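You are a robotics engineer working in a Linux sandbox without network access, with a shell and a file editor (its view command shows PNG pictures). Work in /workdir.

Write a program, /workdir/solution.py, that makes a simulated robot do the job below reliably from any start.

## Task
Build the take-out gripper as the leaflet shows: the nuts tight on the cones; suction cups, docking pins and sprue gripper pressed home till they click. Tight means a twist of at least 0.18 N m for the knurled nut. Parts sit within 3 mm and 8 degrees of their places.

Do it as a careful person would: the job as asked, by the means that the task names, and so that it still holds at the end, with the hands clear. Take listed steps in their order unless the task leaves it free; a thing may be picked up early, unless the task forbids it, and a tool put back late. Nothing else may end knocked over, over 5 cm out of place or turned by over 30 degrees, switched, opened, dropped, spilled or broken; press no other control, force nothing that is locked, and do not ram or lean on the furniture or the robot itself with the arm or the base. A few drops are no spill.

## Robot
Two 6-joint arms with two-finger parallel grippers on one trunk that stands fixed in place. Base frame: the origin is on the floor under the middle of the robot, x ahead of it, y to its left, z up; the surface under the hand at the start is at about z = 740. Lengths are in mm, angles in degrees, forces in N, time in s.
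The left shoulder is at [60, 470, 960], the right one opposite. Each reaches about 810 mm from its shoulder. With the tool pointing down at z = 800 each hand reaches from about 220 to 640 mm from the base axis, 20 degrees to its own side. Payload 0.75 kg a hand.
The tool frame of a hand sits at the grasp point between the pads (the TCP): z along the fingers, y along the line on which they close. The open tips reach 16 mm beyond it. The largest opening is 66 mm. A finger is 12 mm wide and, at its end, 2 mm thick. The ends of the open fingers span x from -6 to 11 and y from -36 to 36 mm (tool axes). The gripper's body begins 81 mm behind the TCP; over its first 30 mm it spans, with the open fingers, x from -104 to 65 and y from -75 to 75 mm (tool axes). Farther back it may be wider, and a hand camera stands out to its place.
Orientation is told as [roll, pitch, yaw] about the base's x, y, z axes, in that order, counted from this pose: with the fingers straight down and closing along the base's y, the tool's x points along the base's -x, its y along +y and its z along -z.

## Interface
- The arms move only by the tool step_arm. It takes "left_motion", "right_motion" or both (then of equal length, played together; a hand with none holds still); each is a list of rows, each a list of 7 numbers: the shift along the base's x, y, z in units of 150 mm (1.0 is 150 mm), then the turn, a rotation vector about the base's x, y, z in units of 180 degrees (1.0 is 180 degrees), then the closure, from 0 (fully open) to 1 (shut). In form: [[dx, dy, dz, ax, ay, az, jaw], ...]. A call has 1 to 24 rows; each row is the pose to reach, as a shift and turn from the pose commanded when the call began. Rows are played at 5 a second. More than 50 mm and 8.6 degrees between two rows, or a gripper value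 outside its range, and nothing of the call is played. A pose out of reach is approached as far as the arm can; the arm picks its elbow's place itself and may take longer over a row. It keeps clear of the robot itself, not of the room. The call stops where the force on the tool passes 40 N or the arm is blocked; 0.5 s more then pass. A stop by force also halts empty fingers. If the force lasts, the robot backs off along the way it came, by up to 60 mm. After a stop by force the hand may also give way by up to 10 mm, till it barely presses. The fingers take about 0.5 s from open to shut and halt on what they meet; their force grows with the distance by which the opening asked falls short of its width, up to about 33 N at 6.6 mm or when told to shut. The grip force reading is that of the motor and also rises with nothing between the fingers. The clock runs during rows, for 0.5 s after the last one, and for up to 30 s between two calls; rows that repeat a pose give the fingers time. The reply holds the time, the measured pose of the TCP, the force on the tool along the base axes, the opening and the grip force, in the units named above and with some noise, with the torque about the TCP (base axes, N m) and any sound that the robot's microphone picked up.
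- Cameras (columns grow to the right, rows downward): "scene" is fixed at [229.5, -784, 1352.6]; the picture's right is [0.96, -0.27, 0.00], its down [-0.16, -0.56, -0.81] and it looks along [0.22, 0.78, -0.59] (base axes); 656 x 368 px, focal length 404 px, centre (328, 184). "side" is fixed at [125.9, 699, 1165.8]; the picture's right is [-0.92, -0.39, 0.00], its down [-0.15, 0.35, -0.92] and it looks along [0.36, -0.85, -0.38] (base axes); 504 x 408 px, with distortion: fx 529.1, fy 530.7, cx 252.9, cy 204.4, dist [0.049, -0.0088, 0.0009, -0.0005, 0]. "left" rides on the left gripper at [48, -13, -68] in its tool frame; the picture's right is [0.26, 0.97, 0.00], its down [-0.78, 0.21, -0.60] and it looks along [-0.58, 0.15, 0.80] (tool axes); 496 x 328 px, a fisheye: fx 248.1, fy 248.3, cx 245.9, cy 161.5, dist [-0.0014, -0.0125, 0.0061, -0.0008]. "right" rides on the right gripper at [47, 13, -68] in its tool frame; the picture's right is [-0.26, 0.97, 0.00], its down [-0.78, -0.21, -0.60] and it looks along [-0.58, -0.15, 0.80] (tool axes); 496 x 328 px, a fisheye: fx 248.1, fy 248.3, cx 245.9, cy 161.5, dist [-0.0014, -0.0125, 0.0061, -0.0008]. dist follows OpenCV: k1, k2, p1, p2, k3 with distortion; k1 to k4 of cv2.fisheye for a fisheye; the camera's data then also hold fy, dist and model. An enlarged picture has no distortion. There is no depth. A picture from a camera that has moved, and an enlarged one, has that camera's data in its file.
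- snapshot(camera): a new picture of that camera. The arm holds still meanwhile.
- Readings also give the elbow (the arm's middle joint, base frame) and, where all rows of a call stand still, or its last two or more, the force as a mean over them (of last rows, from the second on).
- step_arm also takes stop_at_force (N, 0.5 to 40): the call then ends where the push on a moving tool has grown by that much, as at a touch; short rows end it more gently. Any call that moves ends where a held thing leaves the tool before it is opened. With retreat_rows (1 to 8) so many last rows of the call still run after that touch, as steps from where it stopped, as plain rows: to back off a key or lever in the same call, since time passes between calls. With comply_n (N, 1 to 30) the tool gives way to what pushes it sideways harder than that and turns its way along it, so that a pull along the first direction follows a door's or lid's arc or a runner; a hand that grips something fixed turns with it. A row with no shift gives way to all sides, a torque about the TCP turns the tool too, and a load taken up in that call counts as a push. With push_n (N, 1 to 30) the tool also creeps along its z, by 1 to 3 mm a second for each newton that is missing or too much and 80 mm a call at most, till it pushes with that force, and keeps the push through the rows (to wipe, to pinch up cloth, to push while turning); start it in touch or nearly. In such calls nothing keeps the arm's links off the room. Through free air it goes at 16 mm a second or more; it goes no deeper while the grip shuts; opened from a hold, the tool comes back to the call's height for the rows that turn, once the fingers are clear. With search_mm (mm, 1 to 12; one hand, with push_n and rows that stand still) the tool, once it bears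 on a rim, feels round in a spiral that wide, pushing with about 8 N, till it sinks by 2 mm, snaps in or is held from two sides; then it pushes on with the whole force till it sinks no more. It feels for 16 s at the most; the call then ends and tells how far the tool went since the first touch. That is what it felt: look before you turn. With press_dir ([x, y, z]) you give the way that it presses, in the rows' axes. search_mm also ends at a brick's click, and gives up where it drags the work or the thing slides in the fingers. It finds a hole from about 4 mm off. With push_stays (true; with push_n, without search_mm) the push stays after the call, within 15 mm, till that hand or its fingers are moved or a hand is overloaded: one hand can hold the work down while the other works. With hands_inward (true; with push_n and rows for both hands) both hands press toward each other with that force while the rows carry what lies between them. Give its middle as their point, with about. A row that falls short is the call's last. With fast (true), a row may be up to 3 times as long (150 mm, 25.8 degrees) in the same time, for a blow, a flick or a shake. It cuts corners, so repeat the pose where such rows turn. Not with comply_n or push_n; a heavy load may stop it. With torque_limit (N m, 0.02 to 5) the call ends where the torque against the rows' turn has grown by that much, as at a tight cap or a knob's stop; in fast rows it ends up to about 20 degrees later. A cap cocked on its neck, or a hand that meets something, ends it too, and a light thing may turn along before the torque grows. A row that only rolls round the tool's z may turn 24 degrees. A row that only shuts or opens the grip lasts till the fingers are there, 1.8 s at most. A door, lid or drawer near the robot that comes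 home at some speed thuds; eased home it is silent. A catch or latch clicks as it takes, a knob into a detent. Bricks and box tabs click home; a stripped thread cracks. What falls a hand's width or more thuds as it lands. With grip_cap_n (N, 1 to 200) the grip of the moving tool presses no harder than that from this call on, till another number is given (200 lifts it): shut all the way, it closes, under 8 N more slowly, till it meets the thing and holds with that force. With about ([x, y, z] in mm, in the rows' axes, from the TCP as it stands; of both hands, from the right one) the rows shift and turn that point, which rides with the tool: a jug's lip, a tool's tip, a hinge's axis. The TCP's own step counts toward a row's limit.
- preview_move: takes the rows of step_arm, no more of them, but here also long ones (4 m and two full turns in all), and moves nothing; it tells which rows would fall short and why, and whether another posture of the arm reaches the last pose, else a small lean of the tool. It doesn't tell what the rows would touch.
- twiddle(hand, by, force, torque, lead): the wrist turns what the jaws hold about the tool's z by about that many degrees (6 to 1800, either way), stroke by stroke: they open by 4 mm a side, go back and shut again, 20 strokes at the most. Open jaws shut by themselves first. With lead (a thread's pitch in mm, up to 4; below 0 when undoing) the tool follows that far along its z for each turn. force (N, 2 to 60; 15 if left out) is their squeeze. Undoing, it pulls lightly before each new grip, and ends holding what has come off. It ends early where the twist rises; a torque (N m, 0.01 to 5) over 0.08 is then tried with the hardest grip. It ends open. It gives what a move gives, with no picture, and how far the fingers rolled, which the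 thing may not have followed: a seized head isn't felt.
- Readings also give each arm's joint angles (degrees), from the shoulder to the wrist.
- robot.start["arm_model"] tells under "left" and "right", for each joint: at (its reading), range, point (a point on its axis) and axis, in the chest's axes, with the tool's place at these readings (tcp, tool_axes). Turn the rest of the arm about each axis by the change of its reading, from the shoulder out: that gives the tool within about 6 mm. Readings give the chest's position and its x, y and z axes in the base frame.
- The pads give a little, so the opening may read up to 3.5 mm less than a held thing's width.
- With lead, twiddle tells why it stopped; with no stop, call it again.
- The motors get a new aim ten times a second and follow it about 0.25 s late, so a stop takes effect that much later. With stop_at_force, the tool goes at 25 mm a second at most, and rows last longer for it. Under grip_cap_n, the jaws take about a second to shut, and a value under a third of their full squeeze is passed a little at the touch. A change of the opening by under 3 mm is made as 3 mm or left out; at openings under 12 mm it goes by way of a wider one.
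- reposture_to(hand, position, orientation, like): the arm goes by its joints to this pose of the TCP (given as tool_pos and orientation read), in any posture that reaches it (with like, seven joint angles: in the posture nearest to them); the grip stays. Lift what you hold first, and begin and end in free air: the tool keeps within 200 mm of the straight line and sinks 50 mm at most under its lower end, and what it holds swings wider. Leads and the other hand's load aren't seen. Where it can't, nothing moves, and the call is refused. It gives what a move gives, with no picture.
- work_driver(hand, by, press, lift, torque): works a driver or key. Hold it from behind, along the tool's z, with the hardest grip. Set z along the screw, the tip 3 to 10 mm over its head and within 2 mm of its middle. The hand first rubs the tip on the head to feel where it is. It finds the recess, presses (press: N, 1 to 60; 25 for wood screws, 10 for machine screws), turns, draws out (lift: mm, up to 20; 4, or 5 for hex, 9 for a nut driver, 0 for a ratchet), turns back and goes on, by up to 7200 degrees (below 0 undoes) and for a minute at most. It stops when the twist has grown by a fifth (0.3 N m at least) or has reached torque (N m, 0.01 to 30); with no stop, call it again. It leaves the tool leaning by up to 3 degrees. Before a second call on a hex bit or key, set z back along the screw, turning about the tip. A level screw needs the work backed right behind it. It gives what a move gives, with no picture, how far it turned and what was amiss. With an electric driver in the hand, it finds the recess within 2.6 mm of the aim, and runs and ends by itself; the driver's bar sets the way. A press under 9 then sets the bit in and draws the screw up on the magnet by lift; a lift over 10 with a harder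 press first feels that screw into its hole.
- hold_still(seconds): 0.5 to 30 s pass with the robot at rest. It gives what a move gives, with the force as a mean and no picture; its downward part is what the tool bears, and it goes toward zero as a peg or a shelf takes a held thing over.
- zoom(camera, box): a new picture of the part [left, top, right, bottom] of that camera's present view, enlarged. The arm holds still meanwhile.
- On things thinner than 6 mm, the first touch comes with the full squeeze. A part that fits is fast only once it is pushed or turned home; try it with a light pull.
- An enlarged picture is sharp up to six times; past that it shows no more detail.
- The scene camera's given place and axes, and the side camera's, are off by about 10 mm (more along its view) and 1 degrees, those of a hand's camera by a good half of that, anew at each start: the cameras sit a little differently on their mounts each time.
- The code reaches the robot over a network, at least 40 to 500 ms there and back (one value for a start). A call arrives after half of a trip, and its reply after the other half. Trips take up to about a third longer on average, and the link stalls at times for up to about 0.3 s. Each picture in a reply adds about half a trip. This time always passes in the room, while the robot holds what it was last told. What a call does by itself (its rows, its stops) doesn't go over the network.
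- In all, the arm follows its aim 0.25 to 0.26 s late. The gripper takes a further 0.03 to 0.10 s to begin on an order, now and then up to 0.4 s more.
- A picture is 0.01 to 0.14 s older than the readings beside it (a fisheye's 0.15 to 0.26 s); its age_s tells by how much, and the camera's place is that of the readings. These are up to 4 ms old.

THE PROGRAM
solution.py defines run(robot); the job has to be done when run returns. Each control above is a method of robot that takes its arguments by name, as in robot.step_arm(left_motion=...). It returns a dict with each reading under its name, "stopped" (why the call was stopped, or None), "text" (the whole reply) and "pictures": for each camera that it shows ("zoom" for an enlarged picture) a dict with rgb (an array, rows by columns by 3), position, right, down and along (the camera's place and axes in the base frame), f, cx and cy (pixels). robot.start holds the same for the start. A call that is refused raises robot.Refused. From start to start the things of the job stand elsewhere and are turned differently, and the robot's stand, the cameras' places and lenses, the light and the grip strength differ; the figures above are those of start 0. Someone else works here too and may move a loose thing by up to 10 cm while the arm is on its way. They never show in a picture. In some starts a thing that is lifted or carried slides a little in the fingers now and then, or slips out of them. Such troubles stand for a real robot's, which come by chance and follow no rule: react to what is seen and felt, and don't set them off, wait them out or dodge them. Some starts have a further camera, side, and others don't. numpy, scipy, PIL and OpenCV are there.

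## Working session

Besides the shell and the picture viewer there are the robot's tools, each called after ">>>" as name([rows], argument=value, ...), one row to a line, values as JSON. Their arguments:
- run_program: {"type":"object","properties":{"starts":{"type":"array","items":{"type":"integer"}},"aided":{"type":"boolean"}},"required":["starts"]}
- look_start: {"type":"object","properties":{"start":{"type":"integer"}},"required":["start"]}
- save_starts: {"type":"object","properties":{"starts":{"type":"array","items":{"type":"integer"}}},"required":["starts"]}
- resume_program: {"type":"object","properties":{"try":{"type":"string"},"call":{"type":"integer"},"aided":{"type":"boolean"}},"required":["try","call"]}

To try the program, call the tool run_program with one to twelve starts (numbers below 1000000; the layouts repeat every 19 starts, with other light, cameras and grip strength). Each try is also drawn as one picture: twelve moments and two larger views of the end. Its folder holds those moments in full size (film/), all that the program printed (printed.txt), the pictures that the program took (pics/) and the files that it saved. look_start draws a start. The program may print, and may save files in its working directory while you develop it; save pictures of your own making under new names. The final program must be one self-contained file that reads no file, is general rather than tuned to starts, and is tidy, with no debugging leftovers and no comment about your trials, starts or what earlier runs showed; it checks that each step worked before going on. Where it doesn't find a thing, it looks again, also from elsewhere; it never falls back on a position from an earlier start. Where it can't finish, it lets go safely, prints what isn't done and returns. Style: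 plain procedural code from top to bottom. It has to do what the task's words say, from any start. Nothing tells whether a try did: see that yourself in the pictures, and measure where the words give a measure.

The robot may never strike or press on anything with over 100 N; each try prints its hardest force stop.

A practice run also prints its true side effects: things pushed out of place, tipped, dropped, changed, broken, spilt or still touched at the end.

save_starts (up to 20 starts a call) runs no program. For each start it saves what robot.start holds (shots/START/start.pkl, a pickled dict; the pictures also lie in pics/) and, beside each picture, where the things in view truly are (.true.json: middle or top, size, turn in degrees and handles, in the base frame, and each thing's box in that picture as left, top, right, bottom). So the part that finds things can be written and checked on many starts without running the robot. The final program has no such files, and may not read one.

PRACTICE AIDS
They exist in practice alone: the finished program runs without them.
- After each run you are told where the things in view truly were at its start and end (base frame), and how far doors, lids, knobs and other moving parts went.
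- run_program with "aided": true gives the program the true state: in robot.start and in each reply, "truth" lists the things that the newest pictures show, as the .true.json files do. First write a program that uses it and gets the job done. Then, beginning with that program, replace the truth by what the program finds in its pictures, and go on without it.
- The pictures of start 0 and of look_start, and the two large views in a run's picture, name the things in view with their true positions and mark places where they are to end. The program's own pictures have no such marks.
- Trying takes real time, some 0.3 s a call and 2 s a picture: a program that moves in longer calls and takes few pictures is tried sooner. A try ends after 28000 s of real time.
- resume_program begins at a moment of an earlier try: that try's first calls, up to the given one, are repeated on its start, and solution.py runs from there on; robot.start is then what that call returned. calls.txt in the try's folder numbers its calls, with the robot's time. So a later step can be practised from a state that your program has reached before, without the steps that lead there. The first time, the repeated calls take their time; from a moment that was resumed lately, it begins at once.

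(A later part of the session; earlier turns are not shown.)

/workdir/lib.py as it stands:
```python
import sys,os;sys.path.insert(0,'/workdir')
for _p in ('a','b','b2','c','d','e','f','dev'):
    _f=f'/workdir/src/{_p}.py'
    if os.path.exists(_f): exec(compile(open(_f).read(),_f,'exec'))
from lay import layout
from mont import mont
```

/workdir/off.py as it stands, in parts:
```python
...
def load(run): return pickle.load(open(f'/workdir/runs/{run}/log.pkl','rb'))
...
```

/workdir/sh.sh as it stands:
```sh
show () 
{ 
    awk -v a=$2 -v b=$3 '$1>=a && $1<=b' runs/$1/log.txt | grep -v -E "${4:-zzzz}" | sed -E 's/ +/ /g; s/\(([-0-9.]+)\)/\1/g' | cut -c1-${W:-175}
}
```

```bash
cd /workdir; grep -n "end_on" old/src_v*/d.py ed*.py | cut -c1-220; for r in runs/02[0-2]_* runs/01[6-9]_*; do grep -E "inhand (pin|sprue)" $r/log.txt 2>/dev/null | sed -E 's/ +/ /g; s/\[ /[/' | awk -v r=$(basename $r) '{x=$5; gsub(/\[/,"",x); if (x+0>12 || x+0<-8) print r, $0}' | head -5; done | cut -c1-170
```

```text
old/src_v4/d.py:26:    end_on = 10 * max(tilt - rad(15), 0) * (height > 30)
old/src_v4/d.py:27:    return SimpleNamespace(kind=kind, foot=pads - height * R[2], R=R.T, cost=cost + 4 * abs(tilt) + 0.2 * (tilt < 0) + end_on)
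old/src_v5/d.py:27:    end_on = 10 * max(tilt - rad(15), 0) * (height > 30)
old/src_v5/d.py:28:    return SimpleNamespace(kind=kind, foot=pads - height * R[2], R=R.T, cost=cost + 4 * abs(tilt) + 0.2 * (tilt < 0) + end_on)
ed5.py:118:'''    end_on = 10 * max(tilt - rad(15), 0) * (height > 30)
ed5.py:119:    return SimpleNamespace(kind=kind, foot=pads - height * R[2], R=R.T, cost=cost + 4 * abs(tilt) + 0.2 * (tilt < 0) + end_on)''')
ed8.py:386:''','''        end_on = unit(view.p - fit.foot - MARK_HEIGHT[kind] * fit.R[:, 2]) @ fit.R[:, 2] > np.cos(rad(35))
ed8.py:387:        angle, mark = jaw_turn(view, fit.foot, fit.R, 5.0 if end_on else 2.5)
ed8.py:388:        log('   jaws', np.degrees(angle), mark, end_on, truth(arm.held))  #D
ed8.py:390:            fit = end_on and rate(1.5)[1] or fit
020_start104 1183 2117 inhand pin [-24.1 0. 41.9] (([2.1, 2.6, 0.2]), ([-1.7, 3.5, -1.2]), (0.98), (124)) None
020_start104 1188 2135 inhand pin [-22. 2.6 42.1] (([2.1, -2.2, 1.6]), ([1.5, 2.1, 1. ]), (0.99), (117)) None
020_start104 1201 2155 inhand pin [-19.9 0.4 43.7] (([0.7, -0.6, 0.6]), ([0.5, 0.7, 0.3]), (0.97), (114)) None
022_start102 1185 1889 inhand sprue [-14.1 0. 33.2] (([-0.4, 0.3, 0.4]), ([0. , -0.8, 0. ]), (0.65), (30)) None
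022_start102 1190 1912 inhand sprue [-11.9 -0.8 33.3] (([-1.2, 1. , 1.2]), ([-0.6, -0.4, -0.4]), (0.65), (30)) None
022_start102 1213 1944 inhand sprue [-11.1 -1.1 33.5] (([-1.8, 1.3, 1.1]), ([-0.9, -1. , -0.5]), (0.65), (30)) None
022_start102 1257 2026 inhand sprue [-23.4 -0. 46.9] (([2.1, -0.3, 7.9]), ([0.1, 5.1, 0. ]), (0.93), (84)) None
022_start102 1261 2042 inhand sprue [-26.4 -0.1 52.1] (([3.2, 0.1, 1.7]), ([-0.1, 3.9, -0.1]), (0.92), (69)) None
022_start105 1087 1901 inhand pin [15.5 -0. 52.1] (([-0.3, 0.2, -0.7]), ([0.4, 0. , -0.1]), (0.83), (78)) None
022_start105 1090 1910 inhand pin [15.3 0.2 51.4] (([0.2, 0. , 0.1]), ([-0.1, 0.2, 0. ]), (0.89), (105)) None
022_start105 1113 1943 inhand pin [15.5 0.2 51.5] (([-0.8, 0.1, 0.1]), ([-0.2, -1.3, 0. ]), (0.91), (108)) None
022_start106  820 1579 inhand sprue [-8.6 0. 35.9] (([0.5, 1. , -1.3]), ([-0.4, -0.4, -0.2]), (0.84), (88)) None
022_start106  844 1620 inhand sprue [-8.3 1.2 34.5] (([-0.8, -0.2, 2.5]), ([0.2, 0.5, 0.1]), (0.85), (89)) None
022_start106 1202 2132 inhand pin [12.8 -0.1 50.9] (([-0.2, -0.1, -0.1]), ([-0. , -0.3, 0. ]), (0.8), (85)) None
022_start106 1221 2158 inhand pin [12.7 -0.1 50.7] (([-0.6, 0. , 0.3]), ([0. , -0.4, -0. ]), (0.8), (84)) None
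022_start106 1238 2182 inhand pin [12.1 -0.1 51. ] (([1.4, 0.1, -0.5]), ([-0.2, 1.9, 0.1]), (0.8), (84)) None
022_start108 1244 2049 inhand pin [14.7 -0. 52.7] (([0.4, 0.4, 0.7]), ([-0.1, 1.1, 0. ]), (0.89), (110)) None
022_start108 1246 2055 inhand pin [15.1 0.4 53.4] (([0. , 0. , 0.3]), ([-0., 0., 0.]), (0.86), (107)) None
022_start108 1259 2074 inhand pin [15.2 0.5 53.6] (([-0.2, 0. , -0.1]), ([-0.1, -0.4, 0. ]), (0.88), (106)) None
022_start108 1273 2096 inhand pin [15. 0.5 53.6] (([-0.3, 0.3, 0.1]), ([-0.4, -0.3, 0.1]), (0.87), (107)) None
022_start110 1095 2004 inhand sprue [-15.2 0. 33.7] (([-1.1, 1.4, -0.3]), ([-0.6, -0.4, -0.4]), (0.88), (93)) None
022_start110 1099 2015 inhand sprue [-16.2 1.5 33.2] (([0.4, 0.1, -0. ]), ([0.1, 0.3, 0. ]), (0.84), (83)) None
022_start110 1121 2044 inhand sprue [-15.7 1.7 32.9] (([-1.3, -0.2, -0.7]), ([0.4, -3. , 0.3]), (0.91), (89)) None
022_start110 1155 2096 inhand sprue [18.1 -0. 32.9] (([4.6, 1.2, 0. ]), ([-0. , 1.8, 0. ]), (0.43), (34)) None
022_start110 1157 2099 inhand sprue [32.8 1.1 51.3] (([0. , 0. , -0.2]), ([-0. , -0.2, 0. ]), (0.96), (80)) None
022_start111  926 1702 inhand sprue [-13.7 0. 31.8] (([0.6, -0.4, 0.6]), ([-0.2, -0.4, -0.2]), (0.84), (90)) None
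022_start111  930 1721 inhand sprue [-13.1 -0.3 32.3] (([-0.1, -0. , 0.1]), ([0.2, 0. , 0.1]), (0.87), (84)) None
022_start111  949 1750 inhand sprue [-13.2 -0.3 32.3] (([-0.1, 0. , 0.1]), ([0. , 0.1, 0. ]), (0.84), (82)) None
022_start95 1213 1943 inhand pin [-20. 0. 48.5] (([2. , 0.1, -1.7]), ([-0.5, 0.3, -0.2]), (0.87), (102)) None
022_start95 1216 1950 inhand pin [-18. 0.1 46.9] (([-6.7, 2.2, -3.9]), ([-1.4, -6.2, -0.9]), (0.96), (113)) None
022_start95 1231 1972 inhand pin [-24.7 2.3 43. ] (([-1.3, 0.9, -1.4]), ([-0.3, -1.3, -0.3]), (0.98), (113)) None
022_start95 1248 1995 inhand pin [-26. 3.2 41.5] (([-0.9, 0.4, -0.4]), ([-0.2, -0.7, -0.1]), (0.98), (114)) None
022_start95 1264 2017 inhand pin [-26.9 3.5 41.1] (([-2.8, -0.2, 0. ]), ([0.2, -0.8, 0.1]), (0.95), (110)) None
022_start97  716 1101 inhand sprue [-15.1 -0. 33.9] (([1.6, 0.1, -0.7]), ([0.1, 0.3, 0.1]), (0.84), (91)) None
022_start97  720 1116 inhand sprue [-12.8 -0.2 33.6] (([0.3, 0.2, -0.1]), ([-0.2, 0.6, -0.1]), (0.77), (83)) None
017_start58  656 1027 inhand sprue [-17.5 0. 32.7] (([-0.5, -0.9, 0. ]), ([-0. , 0.4, -0. ]), (0.93), (93))
017_start58  659 1036 inhand sprue [-18. -0.9 32.7] (([1.2, -0.1, 3.9]), ([ 0.3, -0.6, 0.2]), (0.73), (71))
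017_start58  679 1059 inhand sprue [-16.8 -1. 36.7] (([3.2, -1.8, 3.4]), ([1.3, 4.4, 0.9]), (0.86), (89))
017_start58  699 1082 inhand sprue [-13.5 -2.8 40.1] (([0.8, -0.6, 0.5]), ([0.6, 0.7, 0.4]), (0.9), (95))
017_start58  721 1107 inhand sprue [-12.7 -3.4 40.6] (([-0.4, -0.1, 0.3]), ([0. , -0.6, 0. ]), (0.81), (86))
017_start59  730 1252 inhand sprue [23.2 0. 30.9] (([-1.6, 0. , -1. ]), ([-0.1, -0.2, 0. ]), (0.93), (99))
017_start59  733 1260 inhand sprue [21.6 0. 29.9] (([0.2, 0. , -0.2]), ([ 0.1, -0. , -0.1]), (0.87), (90))
017_start59  749 1282 inhand sprue [21.8 0. 29.7] (([-0.1, -0.1, 0.1]), ([0.2, 0. , -0.2]), (0.91), (96))
017_start59  766 1306 inhand sprue [21.7 -0.1 29.8] (([0. , -0. , 0.1]), ([ 0.1, 0.1, -0.1]), (0.88), (92))
017_start59  783 1329 inhand sprue [21.7 -0.1 29.9] (([0.1, -0.1, -0.2]), ([ 0.1, 0.3, -0.1]), (0.88), (92))
017_start69 1021 1963 inhand pin [14.2 -0. 52.4] (([0.1, 0.2, 2.6]), ([-0.2, -0.4, 0. ]), (0.72), (95))
017_start69 1023 1968 inhand pin [15.7 0.5 52.6] (([-0.1, 0. , -0.1]), ([0. , -0.7, -0. ]), (0.82), (107))
018_start35  62 136 inhand sprue [-16.1 0. 33.5] (([0.7, -0.4, 0.6]), ([-1. , -0. , -0.7]), (0.87), (94)) None
018_start35  111 266 inhand sprue [-13.9 0. 34. ] (([0.9, -0.8, 0. ]), ([-0.4, -0. , -0.3]), (0.85), (92)) None
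018_start35  116 287 inhand sprue [-12.7 -0.7 33.6] (([-0.3, -0. , 0.3]), ([0.2, -0. , 0.1]), (0.88), (87)) None
018_start77  70 171 inhand sprue [-18.2 0. 31.8] (([1. , -0.5, 0.6]), ([0. , 1.5, 0. ]), (0.87), (94)) None
019_start78  67 143 inhand sprue [-13.1 -0. 34.8] (([5.2, 1.7, -0. ]), ([-1.3, 4.6, -0.7]), (0.78), (83)) None
019_start78  85 182 inhand sprue [37.5 -0. 40.8] (([1.2, -2. , 1.7]), ([ 0.6, -0.2, -0.6]), (0.94), (100)) None
019_start78  88 191 inhand sprue [38.7 -2. 42.5] (([0.3, 0.2, -0.4]), ([-0.1, 0.5, 0.1]), (0.92), (84)) None
019_start78  581 999 inhand pin [63.5 -0. 5.7] (([0.3, -0.2, -0.5]), ([-0. , -0.2, -0.3]), (0.93), (136)) None
019_start78  585 1012 inhand pin [63.8 -0.2 5.3] (([0.1, 0.1, -0.5]), ([0. , 0.4, 0.1]), (0.88), (119)) None
019_start80  86 201 inhand sprue [49. -0. 7.9] (([0.4, 0.3, 0.5]), ([-0. , 1.6, 1.2]), (0.8), (81)) None
019_start80  89 211 inhand sprue [49.5 0.3 8.4] (([0.3, -0.1, -0. ]), ([-0. , -0.5, -0.2]), (0.82), (83)) None
019_start80  104 237 inhand sprue [49.8 0.2 8.4] (([-0.8, 0.5, 5.4]), ([-0.1, -6.8, 0.6]), (0.95), (93)) None
019_start80  106 240 inhand sprue [49. 0.7 13.8] (([-0. , -0.1, 0. ]), ([0. , -0.2, -0.2]), (0.94), (92)) None
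019_start80  122 267 inhand sprue [49. 0.6 13.8] (([-0.8, -0.2, 3.2]), ([-0. , -3.9, -0.2]), (0.95), (96)) None
```

```bash
cd /workdir; . ./sh.sh; show 022_start110 1527 1570 'creep|steer' | cut -c1-220 | head -30; sed -n '1538,1548p' runs/022_start110/texts.txt | cut -c1-420; show 022_start110 1355 1390 'creep|steer' | cut -c1-220 | head -40; grep -n "out of reach" runs/022_*/texts.txt | cut -c1-520
```

```text
1527 2683 in place pin (([ 0. , -0. , -0.3]), 0.81, 118, 0.75) ('TRUE', [555.0, -110.0, 819.0], -85.0, 0)
1527 2683 confirm 1.0 0.75
1527 2683 plan pin [420.1 -91.2 745. ] [0. 0. 1.] [ 0. 100. -13.] left score -3.2 shift None z [ 0.1 -0.5 -0.8] (([ 0., 100., -13.]), ([0., 0., 1.]))
1532 2696 inspect pin [420.1 -91.2 745. ] (([ 1.4, -4.2, 0. ]), 0.34, 1.9, 1.0, 0.83, 0.25) ('TRUE', [421.0, -93.0, 787.0], -90.0, 5)
1546 2723 down err [ 0.1 -1.3 0.2] F [-1.4 0.5 0.8] Tz -0.04 gap 28.5
1547 2725 shut err [ 0.6 0.2 -0.4] F [-3.4 5.4 3.8] Tz 0.03 gap 14.9
1549 2726 !! [] stopped in row 5 (left hand): the held thing left the tool; the commanded pose is now the measured one
1549 2728 TROUBLE the left hand was stopped: stopped in row 5 (left hand): the held thing left the tool; the commanded pose is now the measured one
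1550 2728 !! ['heard: thud, thud'] None
1550 2729 LOST pin [422.5 -96.8 793.1] 0.0
1551 2731 search right [422.5 -96.8 740. ] [('pin', 1)]
1555 2746 search right [556.4 -11.3 789.3] [('pin', 1)]
1557 2750 search right [451.1 -80.9 739.3] [('pin', 1)]
1559 2753 search right [ 555.8 -171.3 739.3] [('pin', 1)]
1561 2758 search right [ 450. -250. 740.] [('pin', 1)]
1565 2771 search left [451.6 59.1 739.3] [('pin', 1)]
1569 2784 search right [ 270. -250. 740.] [('pin', 1)]
1538 t=2713.9 step_arm {'left_motion': (2, [0.019, -0.029, 0.181, -0.012, -0.007, 0.001, 0.576])} stopped=None gap=28.5,27.9 | 
1539 t=2716.3 step_arm {'left_motion': (9, [-0.036, 0.055, -0.5, 0.014, 0.009, -0.001, 0.576])} stopped=None gap=28.5,27.9 | 
1540 t=2717.1 step_arm {'left_motion': (1, [0.051, 0.001, 0.051, -0.002, -0.002, 0.005, 0.576])} stopped=None gap=28.5,27.9 | 
1541 t=2718.1 step_arm {'left_motion': (2, [0.006, -0.016, -0.008, -0.003, -0.001, -0.0, 0.576])} stopped=None gap=28.5,27.9 | 
1542 t=2719.1 step_arm {'left_motion': (2, [0.002, -0.002, -0.027, 0.001, -0.001, -0.002, 0.576])} stopped=None gap=28.5,27.9 | 
1543 t=2720.1 step_arm {'left_motion': (2, [-0.003, -0.0, -0.026, 0.0, 0.001, -0.0, 0.576])} stopped=None gap=28.5,27.9 | 
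1544 t=2721.1 step_arm {'left_motion': (2, [-0.004, 0.002, -0.026, 0.001, 0.001, -0.0, 0.576])} stopped=None gap=28.5,27.9 | 
1545 t=2722.2 step_arm {'left_motion': (2, [-0.003, 0.002, -0.012, 0.0, 0.001, 0.0, 0.576])} stopped=None gap=28.5,27.9 | 
1546 t=2723.2 step_arm {'left_motion': (2, [-0.004, 0.006, -0.008, 0.001, 0.002, 0.001, 0.576])} stopped=None gap=28.5,27.9 | 
1547 t=2724.6 step_arm {'left_motion': (3, [0.0, 0.0, 0.0, 0.0, 0.0, 0.0, 1.0])} stopped=None gap=14.9,27.9 | 
1548 t=2725.8 step_arm {'left_motion': (3, [0.012, -0.047, 0.313, -0.014, -0.004, -0.001, 1.0])} stopped=None gap=14.9,27.9 | 
1356 2401 sunk 47.5 err [ 0.4 0.6 -8.8] [-0.4, -0.8, 8.3]
1357 2402 push 4 47.1 [ 0. -0.6] err None F [-5. -4.4 8.4] Tz 0.0 gap 25.4
1358 2404 push 8 46.7 [-0.1 -0.7] err None F [ 2.2 1.9 15.9] Tz -0.06 gap 25.4
1359 2404 !! ['heard: snap'] None
1359 2405 push 12 46.1 [ 0.1 -0.2] err None F [-3.2 -3.8 17.7] Tz -0.02 gap 25.4
1364 2410 in place cup (([-0.7, -0.3, 1.3]), 0.95, 69, 0.95) ('TRUE', [513.0, -54.0, 849.0], 92.0, 0)
1364 2410 confirm 1.0 0.96
1364 2410 plan cup [ 458.2 -363.9 740. ] [ 0. -0. 1.] [42. 43.5 46. ] right score -6.2 shift None z [-0.7 -0.1 -0.7] (([42. , 43.5, 46. ]), ([0., 0., 1.]))
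1365 2410 !! ['right hand out of reach, approached as far as the arm can: row 14 (row 14: joint 5 at its end (1 is at the shoulder); short by 8.0 mm and 2.0 degrees)'] None
1365 2421 TROUBLE the right hand was stopped: out of reach
1365 2421 plan cup [ 458.2 -363.9 740. ] [ 0. -0. 1.] [42. 43.5 46. ] right score -6.2 shift None z [-0.7 -0.1 -0.7] (([42. , 43.5, 46. ]), ([0., 0., 1.]))
1367 2431 inspect cup [ 457.8 -363.4 740. ] (([ 0., -0., 0.]), 1.0, 1.6, 1.0, 0.95, 0.0) ('TRUE', [459.0, -362.0, 753.0], 69.0, 0)
1374 2440 down err [-0.2 -0.2 -1.6] F [-1.6 -0.6 1.7] Tz -0.05 gap 38.4
1375 2442 shut err [ 0.3 -0.2 -2.2] F [3.6 1.6 3.8] Tz -0.08 gap 21.7
1378 2444 inhand cup [-6.1 0. 20.3] (([0.4, 1.8, 0.5]), ([ 19.3, 0.1, -22.3]), 0.9, 47) [249.5 287.3]
1379 2444 !! ['right hand out of reach, approached as far as the arm can: row 7 (row 7: joint 5 at its end (1 is at the shoulder); short by 8.0 mm and 0.0 degrees)'] None
1379 2447 TROUBLE the right hand was stopped: out of reach
1381 2448 !! ['right hand out of reach, approached as far as the arm can: row 1 (row 1: joint 5 at its end (1 is at the shoulder); short by 13.0 mm and 1.0 degrees)'] None
1381 2453 TROUBLE the right hand was stopped: out of reach
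1385 2469 inhand cup [-5.7 1.8 20.8] (([ 1. , 0. , -0.9]), ([ 9. , -0.2, -8.6]), 0.91, 48) [249.3 286.8]
runs/022_start110/texts.txt:1365:1365 t=2420.8 step_arm {'right_motion': (22, [-0.327, -2.08, -0.735, -0.141, 0.319, -0.119, 0.424])} stopped=None gap=40.6,38.4 | right hand out of reach, approached as far as the arm can: row 14 (row 14: joint 5 at its end (1 is at the shoulder); short by 8.0 mm and 2.0 degrees)
runs/022_start110/texts.txt:1379:1379 t=2447.0 step_arm {'right_motion': (24, [0.679, 1.729, 0.544, -0.043, -0.193, -0.543, 1.0])} stopped=None gap=40.6,21.7 | right hand out of reach, approached as far as the arm can: row 7 (row 7: joint 5 at its end (1 is at the shoulder); short by 8.0 mm and 0.0 degrees)
runs/022_start110/texts.txt:1381:1381 t=2453.2 step_arm {'right_motion': (24, [0.719, 2.358, 0.036, -0.005, -0.071, -0.727, 1.0])} stopped=None gap=40.6,21.7 | right hand out of reach, approached as far as the arm can: row 1 (row 1: joint 5 at its end (1 is at the shoulder); short by 13.0 mm and 1.0 degrees)
```

```bash
cd /workdir; grep -h -E "left the tool|TROUBLE" runs/02[0-2]_*/log.txt runs/01[6-9]_*/log.txt 2>/dev/null | sed -E 's/^ *[0-9]+ +[0-9]+ //' | cut -c1-110 | sort | uniq -c | sort -rn | head -40; python3 - <<'EOF'
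import pickle
s=pickle.load(open('/workdir/shots/0/start.pkl','rb'))
for j in s['arm_model']['right']['joints'] if 'joints' in s['arm_model']['right'] else s['arm_model']['right'].items(): print(j)
EOF
```

```text
     77 TROUBLE no place was found for the cone in the hand
     64 TROUBLE no place was found for the nut in the hand
     34 TROUBLE the right fingers met something on their way down
     16 TROUBLE no way was found to stand a fallen sprue up
     12 TROUBLE dropped
     11 TROUBLE no way was found to bring a cup to its place
      9 TROUBLE the fingers did not shut on the sprue
      9 TROUBLE no loose cup was found
      8 TROUBLE the cup would not go into its place
      8 TROUBLE a cone was not where it had been seen
      7 TROUBLE the cone can't be brought to its place as it is held
      7 TROUBLE no loose sprue was found
      7 TROUBLE a sprue was not where it had been seen
      7 TROUBLE a cup was not where it had been seen
      6 TROUBLE the nut can't be brought to its place as it is held
      6 TROUBLE a cup would not click home
      5 TROUBLE the cup can't be brought to its place as it is held
      4 TROUBLE no loose pin was found
      4 TROUBLE a nut was not where it had been seen
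      3 TROUBLE the right hand was stopped: out of reach
      2 TROUBLE the sprue can't be brought to its place as it is held
      2 TROUBLE the pin would not go into its place
      2 TROUBLE the fingers did not shut on the nut
      2 TROUBLE no way was found to stand a fallen cup up
      2 TROUBLE a pin would not click home
      1 TROUBLE the sprue would not go into its place
      1 TROUBLE the right hand was stopped: stopped in row 6 (right hand): the held thing left the tool; the commanded
      1 TROUBLE the right hand was stopped: stopped in row 1 (right hand): the force on the tool passed its limit at 4
      1 TROUBLE the left hand was stopped: stopped in row 7 (left hand): the force on the tool passed its limit at 54 
      1 TROUBLE the left hand was stopped: stopped in row 7 (left hand): the force on the tool passed its limit at 52 
      1 TROUBLE the left hand was stopped: stopped in row 7 (left hand): the force on the tool passed its limit at 51 
      1 TROUBLE the left hand was stopped: stopped in row 7 (left hand): the force on the tool passed its limit at 50 
      1 TROUBLE the left hand was stopped: stopped in row 6 (left hand): the force on the tool passed its limit at 58 
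      1 TROUBLE the left hand was stopped: stopped in row 6 (left hand): the force on the tool passed its limit at 57 
      1 TROUBLE the left hand was stopped: stopped in row 6 (left hand): the force on the tool passed its limit at 52 
      1 TROUBLE the left hand was stopped: stopped in row 6 (left hand): the force on the tool passed its limit at 49 
      1 TROUBLE the left hand was stopped: stopped in row 5 (left hand): the held thing left the tool; the commanded p
      1 TROUBLE the left hand was stopped: stopped in row 5 (left hand): the force on the tool passed its limit at 48 
      1 TROUBLE the left hand was stopped: stopped in row 3 (left hand): the force on the tool passed its limit at 54 
      1 TROUBLE the left fingers met something on their way down
('at', [41.37, 10.5, 0.0, 83.1, 0.04, 87.66, 40.96])
('range', [[-175.0, 175.0], [-104.0, 70.0], [0.0, 0.0], [2.0, 178.0], [-175.0, 175.0], [-105.0, 126.0], [-175.0, 175.0]])
('point', [[60.0, -470.0, -48.1], [60.0, -470.0, 0.0], [60.0, -470.0, 0.0], [145.0, -395.2, 284.1], [294.8, -263.2, 271.5], [369.6, -197.3, 265.3], [367.9, -198.7, 160.5]])
('axis', [[0.0, 0.0, 1.0], [-0.661, 0.7504, 0.0], [0.0, 0.0, 0.0], [-0.661, 0.7504, 0.0], [0.7489, 0.6597, -0.0629], [-0.6609, 0.7504, 0.0007], [-0.017, -0.0141, -0.9998]])
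('slides', [False, False, False, False, False, False, False])
('tcp', [366.3, -200.1, 65.6])
('tool_axes', [[-0.9998, -0.0063, 0.0163], [-0.0065, 0.9999, -0.014], [-0.0162, -0.0141, -0.9998]])
```

```bash
cd /workdir; ls runs | tail -16; ls runs/021_start16 2>/dev/null; cat sim8.py; cat hard.py | head -40
```

```text
020_start112
020_start95
020_start97
021_start16
022_start100
022_start102
022_start105
022_start106
022_start107
022_start108
022_start109
022_start110
022_start111
022_start112
022_start95
022_start97
pics
exec(open('/workdir/sim0.py').read().split("if __name__")[0])
def job(k):
    rng=np.random.default_rng(k); setup2(16); t0=time.time()
    for p in W.parts: p.setbacks=0
    for kk in ('cone','nut','sprue'):
        for a,b in zip(loose_parts(kk),open_places(kk)): a.place=b; a.foot,a.R=place_pose(b)
    a=[p for p in loose_parts('cup') if p.foot[0]>600][0]; b=open_places('cup')[0]; out=[]
    for _ in range(9):
        try: m=plan_move(a,b)
        except Trouble as t: out.append('FAIL'); break
        if m.shift is not None:
            out.append(f'slide {m.shift[:2].round()} r{m.room:.0f}'); c=middle_point(a)+unit(m.shift)*rng.uniform(12,25)+rng.normal(0,4,3)
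            a.R=about_z(np.arctan2(m.shift[1],m.shift[0])+rng.normal(0,.6))@about_y(rad(rng.choice([73,73,180]) if has_fallen(a) else 73)); a.foot=c-a.R@middle_of('cup'); a.foot[2]=740+foot_over_floor('cup',a.R); out.append(str(c[:2].round())); continue
        out.append(f"{m.hand[0]} lean{np.degrees(np.arccos(-m.R[2,2])):.0f} s{m.score:.0f}->{np.degrees(np.arccos(m.place.R[2,2])):.0f}{'T' if m.place.on_table else 'F' if m.place.final else 'H'}")
        if m.place.final: break
        a.foot,a.R=place_pose(m.place)
    return ' | '.join(out+['%.0fs'%(time.time()-t0)])
from multiprocessing import Pool
with Pool(2) as P:
    for l in P.map(job,range(6),1): print(l)
exec(open('/workdir/lib.py').read())
import json,glob,itertools
def leaflet(s):
    for f in glob.glob(f'/workdir/shots/{s%19}/pics/*.true.json'):
        for t in json.load(open(f))['things']:
            if t['name']=='leaflet':
                yaw=rad(t['yaw']+90); return np.r_[np.array(t['centre'][:2])-96.5*np.array([np.cos(yaw),np.sin(yaw)]),yaw]
def setup(s):
    pl,P=layout(s); W.plate=np.array([*pl,790,0.]); W.leaflet=leaflet(s)
    if W.leaflet is None: W.leaflet=np.array([pl[0]+180,pl[1],0])
    W.parts=[SimpleNamespace(kind=k,foot=np.r_[xy,745. if k=='pin' else 740.]) for k,xy in P]
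    W.arm={h:SimpleNamespace(model=np.zeros(17),held=None) for h in HANDS}
def about_x(a): return turn([a,0,0])
def search(part,mode):
    r,H=BULK[part.kind]; best=[]
    for h in HANDS:
      for hd in range(0,360,10):
        C=[];K=[]
        for tilt in range(-45,46,5):
          for roll in ((0,) if mode in('plain','high','off') else (-30,-20,-10,0,10,20,30)):
            R=about_z(rad(hd))@about_x(rad(roll))@about_y(np.pi-rad(tilt)); t=abs(rad(tilt))
            low=2.5+5.5*np.sin(t)+5*np.cos(t)
            if mode=='tip':
                for off in ((0,0),):
                    p=part.foot+(H-1)*UP-16*R[:,2]
                    if reachable(h,p,R): C.append((p,R));K.append((h,hd,tilt,roll))
                continue
            hs={'plain':{'cone':low,'nut':low,'cup':15,'sprue':33,'pin':48},}.get(mode,{'cone':low+3,'nut':low+5,'cup':low+19,'sprue':50,'pin':62})
            for dx in ((0,) if mode in('plain','high') else (-4,0,4)):
                p=part.foot+hs[part.kind]*UP-11*R[:,2]+dx*R[:,0]
                if reachable(h,p,R): C.append((p,R));K.append((h,hd,tilt,roll,dx))
        if C:
            d=clearance(placed(hand_points(0 if mode=='tip' else 2*r+8),C),[part],30); i=d.argmax(); best.append((round(d[i],1),K[i]))
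    return max(best) if best else None
if __name__=='__main__':
  for s in range(19):
    setup(s)
    for part in W.parts:
        b=search(part,'plain')
        if b is None or b[0]<6:
```

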